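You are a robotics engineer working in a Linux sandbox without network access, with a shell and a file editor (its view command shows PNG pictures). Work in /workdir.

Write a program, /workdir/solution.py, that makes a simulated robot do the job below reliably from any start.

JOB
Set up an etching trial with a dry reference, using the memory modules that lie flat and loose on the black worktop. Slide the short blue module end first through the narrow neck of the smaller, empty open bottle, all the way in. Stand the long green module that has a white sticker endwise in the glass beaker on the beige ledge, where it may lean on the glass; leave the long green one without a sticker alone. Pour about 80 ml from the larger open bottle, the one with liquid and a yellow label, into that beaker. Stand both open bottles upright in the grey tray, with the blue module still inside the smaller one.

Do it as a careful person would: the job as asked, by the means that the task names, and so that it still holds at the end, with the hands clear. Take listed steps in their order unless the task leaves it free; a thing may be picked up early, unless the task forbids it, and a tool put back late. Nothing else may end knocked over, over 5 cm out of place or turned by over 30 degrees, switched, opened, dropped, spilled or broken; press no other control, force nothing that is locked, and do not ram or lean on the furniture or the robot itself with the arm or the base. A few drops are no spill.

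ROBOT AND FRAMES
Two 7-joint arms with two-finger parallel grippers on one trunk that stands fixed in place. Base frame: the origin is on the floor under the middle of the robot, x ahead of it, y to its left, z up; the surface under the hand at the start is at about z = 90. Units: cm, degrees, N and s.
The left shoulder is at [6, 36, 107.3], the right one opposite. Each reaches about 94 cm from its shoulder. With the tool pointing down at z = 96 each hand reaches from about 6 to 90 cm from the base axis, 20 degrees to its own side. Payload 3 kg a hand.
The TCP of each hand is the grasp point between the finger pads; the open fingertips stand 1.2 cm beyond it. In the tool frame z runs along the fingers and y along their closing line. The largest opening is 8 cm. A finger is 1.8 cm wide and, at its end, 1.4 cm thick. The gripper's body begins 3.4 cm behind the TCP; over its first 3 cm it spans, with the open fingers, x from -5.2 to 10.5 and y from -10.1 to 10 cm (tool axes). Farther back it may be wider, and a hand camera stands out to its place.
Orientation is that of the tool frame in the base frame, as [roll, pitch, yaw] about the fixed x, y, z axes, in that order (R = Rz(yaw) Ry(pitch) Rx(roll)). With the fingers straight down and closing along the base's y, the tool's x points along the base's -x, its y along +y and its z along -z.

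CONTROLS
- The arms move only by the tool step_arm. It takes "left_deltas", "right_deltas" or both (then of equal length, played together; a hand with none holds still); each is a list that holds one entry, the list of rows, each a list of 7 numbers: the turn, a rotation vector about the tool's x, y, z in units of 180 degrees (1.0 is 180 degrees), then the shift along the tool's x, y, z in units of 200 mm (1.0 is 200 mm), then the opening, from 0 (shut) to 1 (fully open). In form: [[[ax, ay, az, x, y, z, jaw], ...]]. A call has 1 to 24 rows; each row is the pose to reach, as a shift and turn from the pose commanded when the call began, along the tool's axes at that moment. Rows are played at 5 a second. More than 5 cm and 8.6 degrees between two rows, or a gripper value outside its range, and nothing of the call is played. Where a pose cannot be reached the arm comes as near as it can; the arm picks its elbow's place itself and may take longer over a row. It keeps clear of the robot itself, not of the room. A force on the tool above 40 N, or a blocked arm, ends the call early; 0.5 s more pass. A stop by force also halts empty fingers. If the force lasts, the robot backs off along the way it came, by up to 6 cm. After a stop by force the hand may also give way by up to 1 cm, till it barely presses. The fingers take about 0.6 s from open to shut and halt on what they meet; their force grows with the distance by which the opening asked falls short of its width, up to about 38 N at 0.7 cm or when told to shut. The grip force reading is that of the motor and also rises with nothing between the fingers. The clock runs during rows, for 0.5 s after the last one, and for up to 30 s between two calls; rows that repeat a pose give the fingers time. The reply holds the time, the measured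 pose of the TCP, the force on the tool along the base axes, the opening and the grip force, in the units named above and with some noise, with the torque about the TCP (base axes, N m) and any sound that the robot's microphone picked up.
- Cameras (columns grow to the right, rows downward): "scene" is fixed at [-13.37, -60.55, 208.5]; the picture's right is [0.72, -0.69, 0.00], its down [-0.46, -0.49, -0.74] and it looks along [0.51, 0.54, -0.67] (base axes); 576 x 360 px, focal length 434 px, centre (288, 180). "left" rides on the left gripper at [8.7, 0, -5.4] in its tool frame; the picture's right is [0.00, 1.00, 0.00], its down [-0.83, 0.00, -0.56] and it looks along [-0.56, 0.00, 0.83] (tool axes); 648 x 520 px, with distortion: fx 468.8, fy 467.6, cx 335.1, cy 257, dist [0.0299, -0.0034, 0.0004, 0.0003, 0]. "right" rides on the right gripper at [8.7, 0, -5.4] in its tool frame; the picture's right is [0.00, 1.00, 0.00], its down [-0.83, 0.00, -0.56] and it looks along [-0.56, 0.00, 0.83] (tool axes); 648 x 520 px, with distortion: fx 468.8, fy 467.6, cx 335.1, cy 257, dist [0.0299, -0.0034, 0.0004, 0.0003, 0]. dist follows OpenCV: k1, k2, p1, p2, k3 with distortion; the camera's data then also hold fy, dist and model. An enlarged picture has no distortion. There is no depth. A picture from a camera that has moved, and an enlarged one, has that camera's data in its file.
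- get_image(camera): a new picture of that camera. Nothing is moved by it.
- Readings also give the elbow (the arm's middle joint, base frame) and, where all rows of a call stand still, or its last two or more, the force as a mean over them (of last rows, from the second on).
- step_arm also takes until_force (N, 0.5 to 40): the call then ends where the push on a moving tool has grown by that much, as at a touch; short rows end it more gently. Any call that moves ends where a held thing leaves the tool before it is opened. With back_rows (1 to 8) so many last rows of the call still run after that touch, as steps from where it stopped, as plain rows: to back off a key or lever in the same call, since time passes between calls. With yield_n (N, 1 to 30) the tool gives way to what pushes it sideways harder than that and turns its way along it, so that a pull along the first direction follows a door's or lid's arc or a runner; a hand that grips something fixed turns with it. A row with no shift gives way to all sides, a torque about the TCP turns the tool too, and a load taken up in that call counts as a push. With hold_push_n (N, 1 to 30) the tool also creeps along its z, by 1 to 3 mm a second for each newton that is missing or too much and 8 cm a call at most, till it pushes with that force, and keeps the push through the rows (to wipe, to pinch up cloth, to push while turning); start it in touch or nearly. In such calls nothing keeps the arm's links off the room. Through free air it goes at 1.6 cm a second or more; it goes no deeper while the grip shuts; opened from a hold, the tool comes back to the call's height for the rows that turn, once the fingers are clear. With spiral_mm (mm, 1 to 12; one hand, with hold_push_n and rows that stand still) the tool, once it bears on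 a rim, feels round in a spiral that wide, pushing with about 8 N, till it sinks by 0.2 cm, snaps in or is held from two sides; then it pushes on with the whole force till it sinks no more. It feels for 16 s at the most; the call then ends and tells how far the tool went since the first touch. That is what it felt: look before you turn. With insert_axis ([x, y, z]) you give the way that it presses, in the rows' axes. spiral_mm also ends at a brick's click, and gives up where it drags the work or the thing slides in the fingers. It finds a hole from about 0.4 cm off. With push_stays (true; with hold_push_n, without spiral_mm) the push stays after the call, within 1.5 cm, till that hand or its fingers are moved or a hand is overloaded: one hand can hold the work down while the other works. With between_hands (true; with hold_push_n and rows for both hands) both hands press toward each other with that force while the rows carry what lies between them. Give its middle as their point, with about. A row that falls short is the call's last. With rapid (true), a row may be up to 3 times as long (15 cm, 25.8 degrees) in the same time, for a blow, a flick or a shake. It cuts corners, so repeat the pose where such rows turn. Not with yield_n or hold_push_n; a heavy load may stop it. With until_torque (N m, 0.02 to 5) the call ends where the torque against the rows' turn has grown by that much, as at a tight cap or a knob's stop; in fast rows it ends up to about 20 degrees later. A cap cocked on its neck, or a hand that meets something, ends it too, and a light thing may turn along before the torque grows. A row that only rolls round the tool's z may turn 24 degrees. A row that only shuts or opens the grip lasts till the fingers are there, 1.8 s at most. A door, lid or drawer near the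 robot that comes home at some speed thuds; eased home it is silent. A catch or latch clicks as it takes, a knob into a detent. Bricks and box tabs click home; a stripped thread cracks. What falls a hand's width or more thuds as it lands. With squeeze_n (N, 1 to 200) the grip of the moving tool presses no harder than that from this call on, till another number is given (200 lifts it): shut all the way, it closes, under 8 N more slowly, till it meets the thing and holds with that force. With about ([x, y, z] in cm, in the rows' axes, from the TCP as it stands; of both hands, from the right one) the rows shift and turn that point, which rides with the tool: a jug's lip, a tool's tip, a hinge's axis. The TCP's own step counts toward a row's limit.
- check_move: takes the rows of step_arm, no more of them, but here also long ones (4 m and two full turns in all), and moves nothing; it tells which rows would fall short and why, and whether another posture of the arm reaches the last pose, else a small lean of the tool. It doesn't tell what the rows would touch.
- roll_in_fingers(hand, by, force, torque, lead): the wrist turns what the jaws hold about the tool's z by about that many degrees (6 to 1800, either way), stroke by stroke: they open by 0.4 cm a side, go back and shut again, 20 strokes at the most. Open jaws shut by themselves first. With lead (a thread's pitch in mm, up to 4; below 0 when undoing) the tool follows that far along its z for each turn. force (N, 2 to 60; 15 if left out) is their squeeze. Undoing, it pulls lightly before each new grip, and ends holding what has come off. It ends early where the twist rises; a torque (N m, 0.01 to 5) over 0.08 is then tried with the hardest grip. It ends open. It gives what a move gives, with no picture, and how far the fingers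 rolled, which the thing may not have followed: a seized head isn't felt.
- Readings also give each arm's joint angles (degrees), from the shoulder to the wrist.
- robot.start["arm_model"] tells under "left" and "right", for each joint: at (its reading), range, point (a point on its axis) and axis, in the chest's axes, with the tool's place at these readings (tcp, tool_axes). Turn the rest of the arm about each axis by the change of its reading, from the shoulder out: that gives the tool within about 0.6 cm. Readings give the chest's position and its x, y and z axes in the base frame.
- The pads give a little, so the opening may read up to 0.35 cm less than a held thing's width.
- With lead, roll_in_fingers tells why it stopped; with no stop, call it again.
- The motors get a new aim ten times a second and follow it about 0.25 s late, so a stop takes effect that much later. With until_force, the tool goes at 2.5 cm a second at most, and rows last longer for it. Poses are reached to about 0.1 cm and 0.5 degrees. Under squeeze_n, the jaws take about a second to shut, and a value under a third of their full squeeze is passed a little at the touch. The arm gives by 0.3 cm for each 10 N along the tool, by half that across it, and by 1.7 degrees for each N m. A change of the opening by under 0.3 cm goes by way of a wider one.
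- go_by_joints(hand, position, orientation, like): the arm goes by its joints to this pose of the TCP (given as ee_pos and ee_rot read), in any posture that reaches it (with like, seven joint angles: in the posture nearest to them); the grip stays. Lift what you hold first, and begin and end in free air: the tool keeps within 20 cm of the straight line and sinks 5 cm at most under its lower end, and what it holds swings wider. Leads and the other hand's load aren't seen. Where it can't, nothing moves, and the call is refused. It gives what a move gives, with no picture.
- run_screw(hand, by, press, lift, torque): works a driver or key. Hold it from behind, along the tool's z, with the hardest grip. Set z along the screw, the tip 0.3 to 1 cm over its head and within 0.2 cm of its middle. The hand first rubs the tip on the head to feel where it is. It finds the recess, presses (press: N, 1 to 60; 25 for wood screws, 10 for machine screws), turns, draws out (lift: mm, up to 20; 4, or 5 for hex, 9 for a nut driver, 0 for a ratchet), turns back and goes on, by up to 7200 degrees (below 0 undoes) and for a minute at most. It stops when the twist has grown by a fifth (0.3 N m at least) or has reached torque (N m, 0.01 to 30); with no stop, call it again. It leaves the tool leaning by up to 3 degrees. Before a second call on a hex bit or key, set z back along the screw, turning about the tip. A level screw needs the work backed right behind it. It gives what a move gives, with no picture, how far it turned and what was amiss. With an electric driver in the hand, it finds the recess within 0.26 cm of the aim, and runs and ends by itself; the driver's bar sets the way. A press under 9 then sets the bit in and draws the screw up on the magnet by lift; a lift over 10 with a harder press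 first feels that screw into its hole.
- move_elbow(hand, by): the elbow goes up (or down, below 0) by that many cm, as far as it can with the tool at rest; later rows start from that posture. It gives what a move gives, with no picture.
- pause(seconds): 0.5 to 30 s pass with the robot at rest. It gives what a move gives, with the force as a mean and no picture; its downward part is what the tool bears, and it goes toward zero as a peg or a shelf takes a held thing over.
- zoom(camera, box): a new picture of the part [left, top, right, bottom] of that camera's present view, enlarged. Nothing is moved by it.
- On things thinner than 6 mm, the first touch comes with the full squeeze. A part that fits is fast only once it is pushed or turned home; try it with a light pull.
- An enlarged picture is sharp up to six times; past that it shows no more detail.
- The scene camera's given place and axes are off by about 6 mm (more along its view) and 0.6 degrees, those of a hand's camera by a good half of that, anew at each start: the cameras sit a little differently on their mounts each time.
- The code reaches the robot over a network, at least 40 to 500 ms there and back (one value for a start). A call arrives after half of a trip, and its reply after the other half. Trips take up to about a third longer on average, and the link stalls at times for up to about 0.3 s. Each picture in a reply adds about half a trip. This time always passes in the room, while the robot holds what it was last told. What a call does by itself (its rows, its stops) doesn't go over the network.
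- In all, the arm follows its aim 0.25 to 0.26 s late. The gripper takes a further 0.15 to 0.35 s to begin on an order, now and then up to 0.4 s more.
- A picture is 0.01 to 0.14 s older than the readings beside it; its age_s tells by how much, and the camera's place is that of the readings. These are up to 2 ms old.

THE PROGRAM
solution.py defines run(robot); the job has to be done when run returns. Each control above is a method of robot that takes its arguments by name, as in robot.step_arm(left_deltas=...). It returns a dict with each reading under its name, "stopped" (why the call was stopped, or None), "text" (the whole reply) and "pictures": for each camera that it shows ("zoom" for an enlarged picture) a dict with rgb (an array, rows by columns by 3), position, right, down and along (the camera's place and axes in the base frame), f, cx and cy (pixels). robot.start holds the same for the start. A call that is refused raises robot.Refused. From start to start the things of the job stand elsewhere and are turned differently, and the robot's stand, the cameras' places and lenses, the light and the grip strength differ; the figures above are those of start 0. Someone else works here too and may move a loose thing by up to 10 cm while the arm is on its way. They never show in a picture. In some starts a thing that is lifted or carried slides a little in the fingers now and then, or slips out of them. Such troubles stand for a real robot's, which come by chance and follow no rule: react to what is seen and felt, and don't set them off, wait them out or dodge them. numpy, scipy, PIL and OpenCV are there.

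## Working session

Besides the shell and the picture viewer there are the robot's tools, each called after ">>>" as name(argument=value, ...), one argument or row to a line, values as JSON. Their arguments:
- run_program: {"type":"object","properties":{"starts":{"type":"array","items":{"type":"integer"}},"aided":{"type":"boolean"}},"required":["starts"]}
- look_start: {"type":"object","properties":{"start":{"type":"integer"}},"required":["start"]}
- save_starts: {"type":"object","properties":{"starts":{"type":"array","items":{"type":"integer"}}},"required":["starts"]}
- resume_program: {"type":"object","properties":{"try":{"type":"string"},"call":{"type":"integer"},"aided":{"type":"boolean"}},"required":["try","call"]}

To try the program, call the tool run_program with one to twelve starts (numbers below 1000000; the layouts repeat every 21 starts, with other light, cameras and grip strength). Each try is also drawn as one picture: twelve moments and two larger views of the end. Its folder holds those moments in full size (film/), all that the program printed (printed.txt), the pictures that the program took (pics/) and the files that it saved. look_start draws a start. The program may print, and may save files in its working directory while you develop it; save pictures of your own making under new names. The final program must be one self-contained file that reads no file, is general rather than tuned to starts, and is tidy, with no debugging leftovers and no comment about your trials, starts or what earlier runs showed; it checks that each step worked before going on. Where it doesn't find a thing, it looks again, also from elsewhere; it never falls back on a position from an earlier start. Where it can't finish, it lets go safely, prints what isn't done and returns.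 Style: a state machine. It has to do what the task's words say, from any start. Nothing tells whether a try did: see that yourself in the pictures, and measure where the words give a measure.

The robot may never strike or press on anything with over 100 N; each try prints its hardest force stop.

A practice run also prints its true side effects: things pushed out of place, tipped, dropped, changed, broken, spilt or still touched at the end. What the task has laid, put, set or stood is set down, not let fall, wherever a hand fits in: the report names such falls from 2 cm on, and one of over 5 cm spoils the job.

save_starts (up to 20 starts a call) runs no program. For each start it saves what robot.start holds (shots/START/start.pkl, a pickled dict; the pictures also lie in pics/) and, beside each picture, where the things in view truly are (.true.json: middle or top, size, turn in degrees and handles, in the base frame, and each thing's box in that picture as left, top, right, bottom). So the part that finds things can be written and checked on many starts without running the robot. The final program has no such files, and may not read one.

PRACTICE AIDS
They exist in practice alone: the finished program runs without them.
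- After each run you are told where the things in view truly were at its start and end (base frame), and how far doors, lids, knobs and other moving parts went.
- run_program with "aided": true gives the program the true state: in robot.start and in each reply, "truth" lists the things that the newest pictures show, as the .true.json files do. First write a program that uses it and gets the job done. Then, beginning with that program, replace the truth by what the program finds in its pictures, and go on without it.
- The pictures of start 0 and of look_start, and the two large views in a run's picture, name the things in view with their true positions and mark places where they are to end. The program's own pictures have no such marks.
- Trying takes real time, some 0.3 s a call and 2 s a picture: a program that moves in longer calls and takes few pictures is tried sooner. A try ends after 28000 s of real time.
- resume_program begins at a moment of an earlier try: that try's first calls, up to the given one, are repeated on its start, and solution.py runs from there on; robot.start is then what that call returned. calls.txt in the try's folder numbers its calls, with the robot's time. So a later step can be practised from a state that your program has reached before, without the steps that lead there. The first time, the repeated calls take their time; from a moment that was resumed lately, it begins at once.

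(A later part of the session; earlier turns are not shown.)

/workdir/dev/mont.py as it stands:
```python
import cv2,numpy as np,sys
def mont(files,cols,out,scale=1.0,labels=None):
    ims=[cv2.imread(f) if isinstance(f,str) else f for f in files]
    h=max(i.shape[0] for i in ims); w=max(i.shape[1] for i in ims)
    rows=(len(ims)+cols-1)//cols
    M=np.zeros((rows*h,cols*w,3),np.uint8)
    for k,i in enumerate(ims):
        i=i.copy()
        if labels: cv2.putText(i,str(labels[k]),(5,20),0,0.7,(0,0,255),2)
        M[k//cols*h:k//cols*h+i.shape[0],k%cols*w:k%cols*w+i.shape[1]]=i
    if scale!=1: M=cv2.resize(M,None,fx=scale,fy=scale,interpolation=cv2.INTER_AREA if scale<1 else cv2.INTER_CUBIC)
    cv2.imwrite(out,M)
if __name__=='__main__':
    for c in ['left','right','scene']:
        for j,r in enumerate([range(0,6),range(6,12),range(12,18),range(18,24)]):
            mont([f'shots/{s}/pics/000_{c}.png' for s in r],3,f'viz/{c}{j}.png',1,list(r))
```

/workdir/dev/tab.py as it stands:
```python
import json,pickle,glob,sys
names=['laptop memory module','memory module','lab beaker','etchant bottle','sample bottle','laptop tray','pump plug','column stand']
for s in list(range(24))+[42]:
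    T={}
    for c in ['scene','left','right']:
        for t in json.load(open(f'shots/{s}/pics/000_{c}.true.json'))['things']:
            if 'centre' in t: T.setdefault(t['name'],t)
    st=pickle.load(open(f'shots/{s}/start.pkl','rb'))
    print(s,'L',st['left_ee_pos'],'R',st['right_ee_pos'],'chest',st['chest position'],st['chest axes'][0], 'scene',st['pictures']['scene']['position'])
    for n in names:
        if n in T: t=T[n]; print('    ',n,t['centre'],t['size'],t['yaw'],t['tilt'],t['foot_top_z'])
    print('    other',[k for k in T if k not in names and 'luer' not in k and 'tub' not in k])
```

View /workdir/start0/pics/000_scene.png

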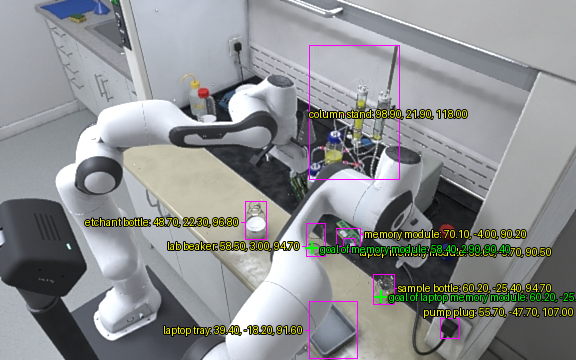

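```bash
cd /workdir; tail -n 14 runs/008_start0/printed.txt; ls runs/007_start0 runs/007_start0/pics runs/004_start0 runs/005_start0; cat runs/007_start0/calls.txt | cut -c1-160; python dev/tab.py
```

```text
31 pause right {'seconds': 0.5} t 67.8  [69.75, -8.39, 105.34] F [-1.2, -0.2, 1.6] [0.08, 0.07, 0.0] open 2.88 38.0 q [5, 18, 15, 107, 54, 39, 88] 
      err [-1.  -1.9 -0.3] 0.0
32 step_arm right {} t 68.6  [69.75, -8.39, 105.34] F [-0.7, 1.0, -0.2] [-0.06, 0.15, 0.07] open 2.88 37.9 q [5, 18, 15, 107, 54, 39, 88] 
      err [-1.  -1.9 -0.3] 0.0
33 step_arm right {} t 69.4  [69.74, -8.39, 105.34] F [0.8, -0.6, -0.4] [-0.04, -0.15, -0.26] open 2.88 37.8 q [5, 18, 15, 107, 54, 39, 88] 
      err [-1.1 -1.9 -0.3] 0.0
34 step_arm right {} t 70.2  [69.75, -8.39, 105.34] F [0.0, -0.8, 0.4] [-0.19, -0.02, 0.03] open 2.88 37.9 q [5, 18, 15, 107, 54, 39, 88] 
      err [-1.  -1.9 -0.3] 0.0
35 step_arm right {} t 73.1  [69.73, -8.39, 104.64] F [0.5, -1.0, -0.6]  open 2.88 38.1 q [5, 18, 15, 107, 54, 39, 88] 
      err [-1.2 -1.9  0.7] 0.0
36 step_arm right {} t 76.1  [69.82, -8.34, 103.69] F [-0.3, 1.0, -0.2]  open 2.88 38.1 q [5, 19, 15, 108, 55, 38, 86] 
      err [-0.3 -1.4 -0.8] 0.0
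37 step_arm right {} t 79.1  [69.76, -8.3, 102.94] F [0.3, -0.6, -0.6]  open 2.88 37.9 q [5, 20, 16, 108, 55, 37, 86] 
      err [-0.9 -1.  -0.3] 0.0
runs/004_start0:
bk_top.pkl
bk_top.png
bk_top_zoom.pkl
bk_top_zoom.png
calls.txt
eb_top.pkl
eb_top.png
eb_top_zoom.pkl
eb_top_zoom.png
film
film.png
mod_wide.pkl
mod_wide.png
mod_zoom.pkl
mod_zoom.png
pics
printed.txt
sb_top.pkl
sb_top.png
sb_top_zoom.pkl
sb_top_zoom.png
scene1.pkl
scene1.png
solution.py

runs/005_start0:
bk_side.pkl
bk_side.png
bk_side_zoom.pkl
bk_side_zoom.png
calls.txt
eb_side.pkl
eb_side.png
eb_side_zoom.pkl
eb_side_zoom.png
film
film.png
fing.pkl
fing.png
hand_a.pkl
hand_a.png
hand_a_zoom.pkl
hand_a_zoom.png
hand_b.pkl
hand_b.png
hand_b_zoom.pkl
hand_b_zoom.png
pics
printed.txt
sb_side.pkl
sb_side.png
sb_side_zoom.pkl
sb_side_zoom.png
scene1.pkl
scene1.png
solution.py

runs/007_start0:
calls.txt
film
film.png
gripL.pkl
gripL.png
gripR.pkl
gripR.png
hover.pkl
hover.png
liftL.pkl
liftL.png
liftR.pkl
liftR.png
pics
pre.pkl
pre.png
printed.txt
solution.py
touchL.pkl
touchL.png
touchR.pkl
touchR.png
upR.pkl
upR.png

runs/007_start0/pics:
000_left.json
000_left.png
000_right.json
000_right.png
000_scene.json
000_scene.png
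002_right.json
002_right.png
009_right.json
009_right.png
022_zoom.json
022_zoom.png
023_right.json
023_right.png
027_zoom.json
027_zoom.png
028_right.json
028_right.png
030_zoom.json
030_zoom.png
031_right.json
031_right.png
033_right.json
033_right.png
1 2.7 s go_by_joints
2 2.8 s get_image
3 4.7 s step_arm
4 5.6 s step_arm
5 6.6 s step_arm
6 7.6 s step_arm
7 8.6 s step_arm
8 8.6 s get_image
9 11.7 s go_by_joints
10 13.7 s go_by_joints
11 14.9 s step_arm
12 15.8 s step_arm
13 16.8 s step_arm
14 17.8 s step_arm
15 18.7 s step_arm
16 22.8 s step_arm
17 24.4 s pause
18 24.4 s zoom
19 24.6 s get_image
20 26.6 s step_arm
21 28.2 s pause
22 28.2 s zoom
23 28.4 s get_image
24 30.1 s step_arm
25 30.1 s zoom
26 30.2 s get_image
27 32.1 s step_arm
28 32.1 s get_image
0 L [52.56, 12.82, 125.24] R [45.54, -29.23, 129.52] chest [-0.0, -0.01, 107.3] [1.0, 0.0, 0.0] scene [-13.37 -60.55 208.5 ]
     laptop memory module [68.6, -5.7, 90.5] [6.8, 3.0, 0.3] 72.0 2 [90.2, 90.7]
     memory module [70.1, -4.0, 90.2] [13.3, 3.2, 0.3] -99.0 2 [90.0, 90.5]
     lab beaker [58.5, 3.0, 94.7] [7.5, 7.1, 9.5] -142.0 0 [90.0, 99.5]
     etchant bottle [48.7, 22.3, 96.8] [7.2, 7.2, 13.7] 178.0 0 [90.0, 103.7]
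     sample bottle [60.2, -25.4, 94.7] [5.6, 5.6, 9.4] -2.0 0 [90.0, 99.3]
     laptop tray [39.4, -18.2, 91.6] [19.0, 12.4, 3.2] 82.0 0 [90.0, 93.2]
     pump plug [55.7, -47.7, 107.0] [3.6, 4.0, 4.5] -90.0 90 [105.0, 109.0]
     column stand [98.9, 21.9, 118.0] [33.7, 22.0, 56.0] -90.0 0 [90.0, 146.0]
    other ['white vent plug']
1 L [50.64, 25.04, 124.21] R [47.74, -23.42, 128.75] chest [-0.0, -0.02, 107.31] [1.0, -0.0002, 0.0] scene [ 32.73  72.77 188.83]
     laptop memory module [58.6, -10.7, 90.5] [6.8, 3.0, 0.3] 72.0 2 [90.2, 90.7]
     memory module [60.1, -9.0, 90.2] [13.3, 3.2, 0.3] -99.0 2 [90.0, 90.5]
     lab beaker [44.8, 19.0, 94.7] [7.5, 7.1, 9.5] -91.0 0 [90.0, 99.5]
     etchant bottle [31.7, 20.1, 96.8] [7.2, 7.2, 13.7] -165.0 0 [90.0, 103.7]
     sample bottle [35.1, -22.0, 94.7] [5.6, 5.6, 9.4] 43.0 0 [90.0, 99.3]
     laptop tray [27.8, 0.8, 91.6] [19.0, 12.4, 3.2] 89.0 0 [90.0, 93.2]
     column stand [88.9, 16.9, 118.0] [33.7, 22.0, 56.0] -90.0 0 [90.0, 146.0]
    other ['white vent plug', 'blue ported cap']
2 L [51.02, 5.68, 126.64] R [47.71, -33.64, 123.37] chest [0.01, 0.0, 107.3] [1.0, -0.0002, 0.0] scene [ 85.42  77.66 171.8 ]
     laptop memory module [58.6, -10.7, 90.5] [6.8, 3.0, 0.3] 72.0 2 [90.2, 90.7]
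     memory module [60.1, -9.0, 90.2] [13.3, 3.2, 0.3] -99.0 2 [90.0, 90.5]
     lab beaker [40.1, 12.0, 94.7] [7.5, 7.1, 9.5] -53.0 0 [90.0, 99.5]
     etchant bottle [27.1, 19.3, 96.8] [7.2, 7.2, 13.7] 92.0 0 [90.0, 103.7]
     sample bottle [46.9, -25.5, 94.7] [5.6, 5.6, 9.4] 133.0 0 [90.0, 99.3]
     laptop tray [29.4, -22.8, 91.6] [19.0, 12.4, 3.2] 60.0 0 [90.0, 93.2]
     pump plug [45.7, -52.7, 107.0] [3.6, 4.0, 4.5] -90.0 90 [105.0, 109.0]
     column stand [88.9, 16.9, 118.0] [33.7, 22.0, 56.0] -90.0 0 [90.0, 146.0]
    other []
3 L [45.78, 16.06, 131.75] R [41.45, -32.05, 131.69] chest [-0.0, 0.0, 107.3] [1.0, 0.0, 0.0] scene [  0.26 -85.27 207.15]
     laptop memory module [58.6, -5.7, 90.5] [6.8, 3.0, 0.3] 72.0 2 [90.2, 90.7]
     memory module [60.1, -4.0, 90.2] [13.3, 3.2, 0.3] -99.0 2 [90.0, 90.5]
     lab beaker [42.1, -2.9, 94.7] [7.5, 7.1, 9.5] 177.0 0 [90.0, 99.5]
     etchant bottle [40.7, 20.9, 96.8] [7.2, 7.2, 13.7] -13.0 0 [90.0, 103.7]
     sample bottle [42.4, -27.1, 94.7] [5.6, 5.6, 9.4] 135.0 0 [90.0, 99.3]
     laptop tray [27.4, -6.9, 91.6] [19.0, 12.4, 3.2] 87.0 0 [90.0, 93.2]
     pump plug [45.7, -47.7, 107.0] [3.6, 4.0, 4.5] -90.0 90 [105.0, 109.0]
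     column stand [88.9, 21.9, 118.0] [33.7, 22.0, 56.0] -90.0 0 [90.0, 146.0]
    other []
4 L [54.51, 13.61, 125.6] R [49.9, -26.67, 125.82] chest [0.01, 0.0, 107.29] [1.0, -0.0002, 0.0] scene [ 31.21 -74.33 185.1 ]
     laptop memory module [58.6, -20.7, 90.5] [6.8, 3.0, 0.3] 72.0 2 [90.2, 90.7]
     memory module [60.1, -19.0, 90.2] [13.3, 3.2, 0.3] -99.0 2 [90.0, 90.5]
     lab beaker [48.4, 6.6, 94.7] [7.5, 7.1, 9.5] -59.0 0 [90.0, 99.5]
     etchant bottle [27.7, 16.7, 96.8] [7.2, 7.2, 13.7] 82.0 0 [90.0, 103.7]
     sample bottle [42.4, -19.4, 94.7] [5.6, 5.6, 9.4] 66.0 0 [90.0, 99.3]
     laptop tray [29.6, -10.0, 91.6] [19.0, 12.4, 3.2] -84.0 0 [90.0, 93.2]
     column stand [88.9, 6.9, 118.0] [33.7, 22.0, 56.0] -90.0 0 [90.0, 146.0]
    other ['white vent plug']
5 L [52.38, 37.44, 123.28] R [47.62, -9.34, 125.56] chest [0.0, -0.01, 107.32] [1.0, -0.0002, 0.0] scene [ 30.47 -60.43 180.4 ]
     laptop memory module [63.6, -0.7, 90.5] [6.8, 3.0, 0.3] 72.0 2 [90.2, 90.7]
     memory module [65.1, 1.0, 90.2] [13.3, 3.2, 0.3] -99.0 2 [90.0, 90.5]
     lab beaker [50.0, 7.7, 94.7] [7.5, 7.1, 9.5] -131.0 0 [90.0, 99.5]
     etchant bottle [39.5, 36.6, 96.8] [7.2, 7.2, 13.7] -114.0 0 [90.0, 103.7]
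     sample bottle [37.8, -15.8, 94.7] [5.6, 5.6, 9.4] -35.0 0 [90.0, 99.3]
     laptop tray [35.2, 15.9, 91.6] [19.0, 12.4, 3.2] -86.0 0 [90.0, 93.2]
     column stand [93.9, 26.9, 118.0] [33.7, 22.0, 56.0] -90.0 0 [90.0, 146.0]
    other ['white vent plug', 'blue ported cap']
6 L [46.32, 14.52, 131.32] R [56.07, -29.36, 130.29] chest [-0.0, -0.01, 107.3] [1.0, -0.0002, 0.0] scene [ 53.76  78.83 221.6 ]
     laptop memory module [78.6, -10.7, 90.5] [6.8, 3.0, 0.3] 72.0 2 [90.2, 90.7]
     memory module [80.1, -9.0, 90.2] [13.3, 3.2, 0.3] -99.0 2 [90.0, 90.5]
     lab beaker [63.3, 25.0, 94.7] [7.5, 7.1, 9.5] -58.0 0 [90.0, 99.5]
     etchant bottle [51.5, 22.7, 96.8] [7.2, 7.2, 13.7] -79.0 0 [90.0, 103.7]
     sample bottle [51.9, -38.9, 94.7] [5.6, 5.6, 9.4] -86.0 0 [90.0, 99.3]
     laptop tray [60.8, -4.7, 91.6] [19.0, 12.4, 3.2] -165.0 0 [90.0, 93.2]
     pump plug [65.7, -52.7, 107.0] [3.6, 4.0, 4.5] -90.0 90 [105.0, 109.0]
     column stand [108.9, 16.9, 118.0] [33.7, 22.0, 56.0] -90.0 0 [90.0, 146.0]
    other []
7 L [49.74, 18.92, 123.93] R [57.98, -24.35, 126.07] chest [0.01, 0.02, 107.31] [1.0, -0.0002, 0.0] scene [ 70.77  85.33 174.58]
     laptop memory module [63.6, -5.7, 90.5] [6.8, 3.0, 0.3] 72.0 2 [90.2, 90.7]
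     memory module [65.1, -4.0, 90.2] [13.3, 3.2, 0.3] -99.0 2 [90.0, 90.5]
     lab beaker [53.3, 15.5, 94.7] [7.5, 7.1, 9.5] 1.0 0 [90.0, 99.5]
     etchant bottle [42.7, 24.6, 96.8] [7.2, 7.2, 13.7] -7.0 0 [90.0, 103.7]
     sample bottle [54.6, -20.0, 94.7] [5.6, 5.6, 9.4] -32.0 0 [90.0, 99.3]
     laptop tray [40.9, 6.1, 91.6] [19.0, 12.4, 3.2] 93.0 0 [90.0, 93.2]
     pump plug [50.7, -47.7, 107.0] [3.6, 4.0, 4.5] -90.0 90 [105.0, 109.0]
     column stand [93.9, 21.9, 118.0] [33.7, 22.0, 56.0] -90.0 0 [90.0, 146.0]
    other ['white vent plug']
8 L [45.69, 27.71, 131.78] R [50.58, -21.61, 128.36] chest [-0.02, -0.02, 107.3] [1.0, 0.0, 0.0] scene [ 19.47  81.41 175.26]
     laptop memory module [63.6, -0.7, 90.5] [6.8, 3.0, 0.3] 72.0 2 [90.2, 90.7]
     memory module [65.1, 1.0, 90.2] [13.3, 3.2, 0.3] -99.0 2 [90.0, 90.5]
     lab beaker [51.7, 2.9, 94.7] [7.5, 7.1, 9.5] -80.0 0 [90.0, 99.5]
     etchant bottle [37.7, 37.9, 96.8] [7.2, 7.2, 13.7] -134.0 0 [90.0, 103.7]
     sample bottle [44.9, -19.2, 94.7] [5.6, 5.6, 9.4] 54.0 0 [90.0, 99.3]
     laptop tray [36.0, 9.3, 91.6] [19.0, 12.4, 3.2] -85.0 0 [90.0, 93.2]
     pump plug [50.7, -42.7, 107.0] [3.6, 4.0, 4.5] -90.0 90 [105.0, 109.0]
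     column stand [93.9, 26.9, 118.0] [33.7, 22.0, 56.0] -90.0 0 [90.0, 146.0]
    other []
9 L [46.7, 13.18, 127.0] R [44.12, -33.29, 123.14] chest [0.01, -0.01, 107.3] [1.0, -0.0002, 0.0] scene [ 17.67  60.13 189.28]
     laptop memory module [58.6, -10.7, 90.5] [6.8, 3.0, 0.3] 72.0 2 [90.2, 90.7]
     memory module [60.1, -9.0, 90.2] [13.3, 3.2, 0.3] -99.0 2 [90.0, 90.5]
     lab beaker [44.4, -8.9, 94.7] [7.5, 7.1, 9.5] -44.0 0 [90.0, 99.5]
     etchant bottle [40.6, 17.3, 96.8] [7.2, 7.2, 13.7] 145.0 0 [90.0, 103.7]
     sample bottle [39.5, -22.4, 94.7] [5.6, 5.6, 9.4] -151.0 0 [90.0, 99.3]
     laptop tray [30.0, -6.0, 91.6] [19.0, 12.4, 3.2] -90.0 0 [90.0, 93.2]
     pump plug [45.7, -52.7, 107.0] [3.6, 4.0, 4.5] -90.0 90 [105.0, 109.0]
     column stand [88.9, 16.9, 118.0] [33.7, 22.0, 56.0] -90.0 0 [90.0, 146.0]
    other ['white vent plug']
10 L [45.5, 25.02, 123.84] R [48.8, -19.52, 123.3] chest [0.01, -0.0, 107.3] [1.0, -0.0002, 0.0] scene [ 21.57  95.44 144.38]
     laptop memory module [63.6, -0.7, 90.5] [6.8, 3.0, 0.3] 72.0 2 [90.2, 90.7]
     memory module [65.1, 1.0, 90.2] [13.3, 3.2, 0.3] -99.0 2 [90.0, 90.5]
     lab beaker [36.1, 21.1, 94.7] [7.5, 7.1, 9.5] 122.0 0 [90.0, 99.5]
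     etchant bottle [44.7, 35.2, 96.8] [7.2, 7.2, 13.7] 97.0 0 [90.0, 103.7]
     sample bottle [44.4, -27.0, 94.7] [5.6, 5.6, 9.4] 55.0 0 [90.0, 99.3]
     laptop tray [34.9, 0.3, 91.6] [19.0, 12.4, 3.2] 79.0 0 [90.0, 93.2]
     pump plug [50.7, -42.7, 107.0] [3.6, 4.0, 4.5] -90.0 90 [105.0, 109.0]
     column stand [93.9, 26.9, 118.0] [33.7, 22.0, 56.0] -90.0 0 [90.0, 146.0]
    other ['white vent plug']
11 L [47.66, 30.18, 129.22] R [48.05, -6.84, 128.05] chest [-0.0, 0.0, 107.29] [1.0, 0.0, 0.0] scene [ 69.77  97.97 176.57]
     laptop memory module [58.6, -0.7, 90.5] [6.8, 3.0, 0.3] 72.0 2 [90.2, 90.7]
     memory module [60.1, 1.0, 90.2] [13.3, 3.2, 0.3] -99.0 2 [90.0, 90.5]
     lab beaker [47.3, 23.7, 94.7] [7.5, 7.1, 9.5] 168.0 0 [90.0, 99.5]
     etchant bottle [37.3, 25.7, 96.8] [7.2, 7.2, 13.7] 90.0 0 [90.0, 103.7]
     sample bottle [44.0, 5.7, 94.7] [5.6, 5.6, 9.4] 113.0 0 [90.0, 99.3]
     laptop tray [27.9, 2.8, 91.6] [19.0, 12.4, 3.2] 100.0 0 [90.0, 93.2]
     column stand [88.9, 26.9, 118.0] [33.7, 22.0, 56.0] -90.0 0 [90.0, 146.0]
    other ['white vent plug']
12 L [56.61, 22.03, 126.66] R [57.67, -31.8, 124.12] chest [-0.01, -0.01, 107.29] [1.0, -0.0002, 0.0] scene [ 17.   111.52 185.7 ]
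     laptop memory module [58.6, -5.7, 90.5] [6.8, 3.0, 0.3] 72.0 2 [90.2, 90.7]
     memory module [60.1, -4.0, 90.2] [13.3, 3.2, 0.3] -99.0 2 [90.0, 90.5]
     lab beaker [32.1, 16.7, 94.7] [7.5, 7.1, 9.5] -114.0 0 [90.0, 99.5]
     etchant bottle [35.8, 27.8, 96.8] [7.2, 7.2, 13.7] -157.0 0 [90.0, 103.7]
     sample bottle [38.7, -33.6, 94.7] [5.6, 5.6, 9.4] -20.0 0 [90.0, 99.3]
     laptop tray [30.2, -3.5, 91.6] [19.0, 12.4, 3.2] -108.0 0 [90.0, 93.2]
     pump plug [45.7, -47.7, 107.0] [3.6, 4.0, 4.5] -90.0 90 [105.0, 109.0]
     column stand [88.9, 21.9, 118.0] [33.7, 22.0, 56.0] -90.0 0 [90.0, 146.0]
    other []
13 L [52.24, 19.66, 131.08] R [49.48, -21.61, 126.4] chest [0.01, -0.01, 107.29] [1.0, 0.0, 0.0] scene [ 39.33  80.72 178.83]
     laptop memory module [63.6, -5.7, 90.5] [6.8, 3.0, 0.3] 72.0 2 [90.2, 90.7]
     memory module [65.1, -4.0, 90.2] [13.3, 3.2, 0.3] -99.0 2 [90.0, 90.5]
     lab beaker [51.0, 11.9, 94.7] [7.5, 7.1, 9.5] 102.0 0 [90.0, 99.5]
     etchant bottle [48.8, 24.3, 96.8] [7.2, 7.2, 13.7] -142.0 0 [90.0, 103.7]
     sample bottle [43.5, -27.3, 94.7] [5.6, 5.6, 9.4] 23.0 0 [90.0, 99.3]
     laptop tray [34.8, 1.8, 91.6] [19.0, 12.4, 3.2] 71.0 0 [90.0, 93.2]
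     column stand [93.9, 21.9, 118.0] [33.7, 22.0, 56.0] -90.0 0 [90.0, 146.0]
    other []
14 L [51.27, 34.64, 126.08] R [49.33, -17.54, 130.97] chest [0.0, 0.0, 107.3] [1.0, -0.0002, 0.0] scene [ 23.     4.72 212.23]
     laptop memory module [68.6, -5.7, 90.5] [6.8, 3.0, 0.3] 72.0 2 [90.2, 90.7]
     memory module [70.1, -4.0, 90.2] [13.3, 3.2, 0.3] -99.0 2 [90.0, 90.5]
     lab beaker [57.6, 12.9, 94.7] [7.5, 7.1, 9.5] 65.0 0 [90.0, 99.5]
     etchant bottle [36.0, 30.1, 96.8] [7.2, 7.2, 13.7] 164.0 0 [90.0, 103.7]
     sample bottle [43.3, -9.1, 94.7] [5.6, 5.6, 9.4] 111.0 0 [90.0, 99.3]
     laptop tray [42.1, 10.3, 91.6] [19.0, 12.4, 3.2] 93.0 0 [90.0, 93.2]
     column stand [98.9, 21.9, 118.0] [33.7, 22.0, 56.0] -90.0 0 [90.0, 146.0]
    other ['white vent plug', 'blue ported cap']
15 L [47.78, 8.46, 123.18] R [54.32, -37.31, 131.37] chest [0.0, 0.01, 107.31] [1.0, 0.0, 0.0] scene [  3.95 -85.4  209.86]
     laptop memory module [63.6, -10.7, 90.5] [6.8, 3.0, 0.3] 72.0 2 [90.2, 90.7]
     memory module [65.1, -9.0, 90.2] [13.3, 3.2, 0.3] -99.0 2 [90.0, 90.5]
     lab beaker [48.1, -5.9, 94.7] [7.5, 7.1, 9.5] -124.0 0 [90.0, 99.5]
     etchant bottle [52.7, 19.5, 96.8] [7.2, 7.2, 13.7] 113.0 0 [90.0, 103.7]
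     sample bottle [44.5, -31.9, 94.7] [5.6, 5.6, 9.4] -33.0 0 [90.0, 99.3]
     laptop tray [33.5, -15.9, 91.6] [19.0, 12.4, 3.2] 82.0 0 [90.0, 93.2]
     pump plug [50.7, -52.7, 107.0] [3.6, 4.0, 4.5] -90.0 90 [105.0, 109.0]
     column stand [93.9, 16.9, 118.0] [33.7, 22.0, 56.0] -90.0 0 [90.0, 146.0]
    other ['white vent plug']
16 L [45.43, 17.04, 129.86] R [48.78, -22.94, 127.54] chest [0.01, -0.01, 107.3] [1.0, -0.0002, 0.0] scene [106.07  77.21 165.25]
     laptop memory module [68.6, -10.7, 90.5] [6.8, 3.0, 0.3] 72.0 2 [90.2, 90.7]
     memory module [70.1, -9.0, 90.2] [13.3, 3.2, 0.3] -99.0 2 [90.0, 90.5]
     lab beaker [58.6, 14.3, 94.7] [7.5, 7.1, 9.5] 153.0 0 [90.0, 99.5]
     etchant bottle [45.9, 14.6, 96.8] [7.2, 7.2, 13.7] 6.0 0 [90.0, 103.7]
     sample bottle [55.1, -27.3, 94.7] [5.6, 5.6, 9.4] -105.0 0 [90.0, 99.3]
     laptop tray [40.7, -8.1, 91.6] [19.0, 12.4, 3.2] -82.0 0 [90.0, 93.2]
     pump plug [55.7, -52.7, 107.0] [3.6, 4.0, 4.5] -90.0 90 [105.0, 109.0]
     column stand [98.9, 16.9, 118.0] [33.7, 22.0, 56.0] -90.0 0 [90.0, 146.0]
    other ['white vent plug']
17 L [51.52, 25.78, 131.47] R [55.6, -14.51, 123.97] chest [-0.03, -0.03, 107.3] [1.0, -0.0002, 0.0] scene [ 80.46  90.43 167.01]
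     laptop memory module [63.6, -0.7, 90.5] [6.8, 3.0, 0.3] 72.0 2 [90.2, 90.7]
     memory module [65.1, 1.0, 90.2] [13.3, 3.2, 0.3] -99.0 2 [90.0, 90.5]
     lab beaker [54.6, 35.5, 94.7] [7.5, 7.1, 9.5] -134.0 0 [90.0, 99.5]
     etchant bottle [43.7, 28.7, 96.8] [7.2, 7.2, 13.7] 170.0 0 [90.0, 103.7]
     sample bottle [54.0, -26.2, 94.7] [5.6, 5.6, 9.4] -106.0 0 [90.0, 99.3]
     laptop tray [35.2, 6.9, 91.6] [19.0, 12.4, 3.2] 17.0 0 [90.0, 93.2]
     pump plug [50.7, -42.7, 107.0] [3.6, 4.0, 4.5] -90.0 90 [105.0, 109.0]
     column stand [93.9, 26.9, 118.0] [33.7, 22.0, 56.0] -90.0 0 [90.0, 146.0]
    other ['pump speed dial', 'pump power switch']
18 L [62.48, 26.57, 128.06] R [45.91, -24.8, 127.62] chest [0.01, 0.01, 107.31] [1.0, -0.0002, 0.0] scene [ -6.88 -68.11 210.72]
     laptop memory module [63.6, -5.7, 90.5] [6.8, 3.0, 0.3] 72.0 2 [90.2, 90.7]
     memory module [65.1, -4.0, 90.2] [13.3, 3.2, 0.3] -99.0 2 [90.0, 90.5]
     lab beaker [53.7, 3.8, 94.7] [7.5, 7.1, 9.5] 136.0 0 [90.0, 99.5]
     etchant bottle [37.0, 26.2, 96.8] [7.2, 7.2, 13.7] 10.0 0 [90.0, 103.7]
     sample bottle [51.2, -16.2, 94.7] [5.6, 5.6, 9.4] -167.0 0 [90.0, 99.3]
     laptop tray [33.6, -12.0, 91.6] [19.0, 12.4, 3.2] -83.0 0 [90.0, 93.2]
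     column stand [93.9, 21.9, 118.0] [33.7, 22.0, 56.0] -90.0 0 [90.0, 146.0]
    other ['white vent plug']
19 L [52.87, 16.26, 125.82] R [55.83, -26.75, 129.32] chest [0.0, -0.02, 107.32] [1.0, 0.0, 0.0] scene [ 32.31 -72.08 179.82]
     laptop memory module [63.6, -5.7, 90.5] [6.8, 3.0, 0.3] 72.0 2 [90.2, 90.7]
     memory module [65.1, -4.0, 90.2] [13.3, 3.2, 0.3] -99.0 2 [90.0, 90.5]
     lab beaker [52.3, 3.9, 94.7] [7.5, 7.1, 9.5] 64.0 0 [90.0, 99.5]
     etchant bottle [46.1, 19.8, 96.8] [7.2, 7.2, 13.7] -98.0 0 [90.0, 103.7]
     sample bottle [42.1, -29.9, 94.7] [5.6, 5.6, 9.4] -13.0 0 [90.0, 99.3]
     laptop tray [33.7, -4.1, 91.6] [19.0, 12.4, 3.2] 95.0 0 [90.0, 93.2]
     pump plug [50.7, -47.7, 107.0] [3.6, 4.0, 4.5] -90.0 90 [105.0, 109.0]
     column stand [93.9, 21.9, 118.0] [33.7, 22.0, 56.0] -90.0 0 [90.0, 146.0]
    other ['white vent plug']
20 L [46.61, 13.44, 122.72] R [47.3, -30.87, 133.06] chest [-0.02, -0.01, 107.31] [1.0, 0.0, 0.0] scene [ 67.26  87.91 167.51]
     laptop memory module [58.6, -10.7, 90.5] [6.8, 3.0, 0.3] 72.0 2 [90.2, 90.7]
     memory module [60.1, -9.0, 90.2] [13.3, 3.2, 0.3] -99.0 2 [90.0, 90.5]
     lab beaker [45.9, 8.8, 94.7] [7.5, 7.1, 9.5] 147.0 0 [90.0, 99.5]
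     etchant bottle [27.1, 28.7, 96.8] [7.2, 7.2, 13.7] 129.0 0 [90.0, 103.7]
     sample bottle [42.4, -30.0, 94.7] [5.6, 5.6, 9.4] 13.0 0 [90.0, 99.3]
     laptop tray [29.5, -1.7, 91.6] [19.0, 12.4, 3.2] -98.0 0 [90.0, 93.2]
     column stand [88.9, 16.9, 118.0] [33.7, 22.0, 56.0] -90.0 0 [90.0, 146.0]
    other ['white vent plug']
21 L [54.12, 9.58, 130.51] R [54.23, -31.01, 131.72] chest [-0.01, -0.0, 107.29] [1.0, -0.0002, 0.0] scene [ 42.2  111.04 197.18]
     laptop memory module [68.6, -5.7, 90.5] [6.8, 3.0, 0.3] 72.0 2 [90.2, 90.7]
     memory module [70.1, -4.0, 90.2] [13.3, 3.2, 0.3] -99.0 2 [90.0, 90.5]
     lab beaker [58.5, 3.0, 94.7] [7.5, 7.1, 9.5] -142.0 0 [90.0, 99.5]
     etchant bottle [48.7, 22.3, 96.8] [7.2, 7.2, 13.7] 178.0 0 [90.0, 103.7]
     sample bottle [60.2, -25.4, 94.7] [5.6, 5.6, 9.4] -2.0 0 [90.0, 99.3]
     laptop tray [39.4, -18.2, 91.6] [19.0, 12.4, 3.2] 82.0 0 [90.0, 93.2]
     pump plug [55.7, -47.7, 107.0] [3.6, 4.0, 4.5] -90.0 90 [105.0, 109.0]
     column stand [98.9, 21.9, 118.0] [33.7, 22.0, 56.0] -90.0 0 [90.0, 146.0]
    other []
22 L [51.94, 25.48, 125.25] R [48.87, -23.77, 123.98] chest [0.0, 0.01, 107.28] [1.0, -0.0002, 0.0] scene [ 27.94  76.19 183.98]
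     laptop memory module [58.6, -10.7, 90.5] [6.8, 3.0, 0.3] 72.0 2 [90.2, 90.7]
     memory module [60.1, -9.0, 90.2] [13.3, 3.2, 0.3] -99.0 2 [90.0, 90.5]
     lab beaker [44.8, 19.0, 94.7] [7.5, 7.1, 9.5] -91.0 0 [90.0, 99.5]
     etchant bottle [31.7, 20.1, 96.8] [7.2, 7.2, 13.7] -165.0 0 [90.0, 103.7]
     sample bottle [35.1, -22.0, 94.7] [5.6, 5.6, 9.4] 43.0 0 [90.0, 99.3]
     laptop tray [27.8, 0.8, 91.6] [19.0, 12.4, 3.2] 89.0 0 [90.0, 93.2]
     column stand [88.9, 16.9, 118.0] [33.7, 22.0, 56.0] -90.0 0 [90.0, 146.0]
    other ['white vent plug']
23 L [56.43, 13.59, 128.84] R [56.95, -36.57, 130.31] chest [0.0, -0.01, 107.3] [1.0, 0.0, 0.0] scene [ 34.16 108.52 195.74]
     laptop memory module [58.6, -10.7, 90.5] [6.8, 3.0, 0.3] 72.0 2 [90.2, 90.7]
     memory module [60.1, -9.0, 90.2] [13.3, 3.2, 0.3] -99.0 2 [90.0, 90.5]
     lab beaker [40.1, 12.0, 94.7] [7.5, 7.1, 9.5] -53.0 0 [90.0, 99.5]
     etchant bottle [27.1, 19.3, 96.8] [7.2, 7.2, 13.7] 92.0 0 [90.0, 103.7]
     sample bottle [46.9, -25.5, 94.7] [5.6, 5.6, 9.4] 133.0 0 [90.0, 99.3]
     laptop tray [29.4, -22.8, 91.6] [19.0, 12.4, 3.2] 60.0 0 [90.0, 93.2]
     column stand [88.9, 16.9, 118.0] [33.7, 22.0, 56.0] -90.0 0 [90.0, 146.0]
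    other []
42 L [46.98, 12.11, 131.29] R [49.5, -35.49, 132.8] chest [0.01, -0.01, 107.3] [1.0, -0.0002, 0.0] scene [ 89.5   71.97 183.25]
     laptop memory module [68.6, -5.7, 90.5] [6.8, 3.0, 0.3] 72.0 2 [90.2, 90.7]
     memory module [70.1, -4.0, 90.2] [13.3, 3.2, 0.3] -99.0 2 [90.0, 90.5]
     lab beaker [58.5, 3.0, 94.7] [7.5, 7.1, 9.5] -142.0 0 [90.0, 99.5]
     etchant bottle [48.7, 22.3, 96.8] [7.2, 7.2, 13.7] 178.0 0 [90.0, 103.7]
     sample bottle [60.2, -25.4, 94.7] [5.6, 5.6, 9.4] -2.0 0 [90.0, 99.3]
     laptop tray [39.4, -18.2, 91.6] [19.0, 12.4, 3.2] 82.0 0 [90.0, 93.2]
     pump plug [55.7, -47.7, 107.0] [3.6, 4.0, 4.5] -90.0 90 [105.0, 109.0]
     column stand [98.9, 21.9, 118.0] [33.7, 22.0, 56.0] -90.0 0 [90.0, 146.0]
    other []
```

```bash
cd /workdir; python -c "
import sys; sys.path.insert(0,'dev')
from mont import mont
mont(['runs/004_start0/mod_wide.png','runs/004_start0/mod_zoom.png','runs/007_start0/hover.png','runs/007_start0/pre.png','runs/007_start0/gripR.png','runs/007_start0/upR.png'],3,'viz/a.png')
mont(['runs/005_start0/bk_side_zoom.png','runs/005_start0/eb_side_zoom.png','runs/005_start0/sb_side_zoom.png','runs/004_start0/bk_top_zoom.png','runs/004_start0/eb_top_zoom.png','runs/004_start0/sb_top_zoom.png'],3,'viz/b.png')
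"
```

```text
(no output)
```

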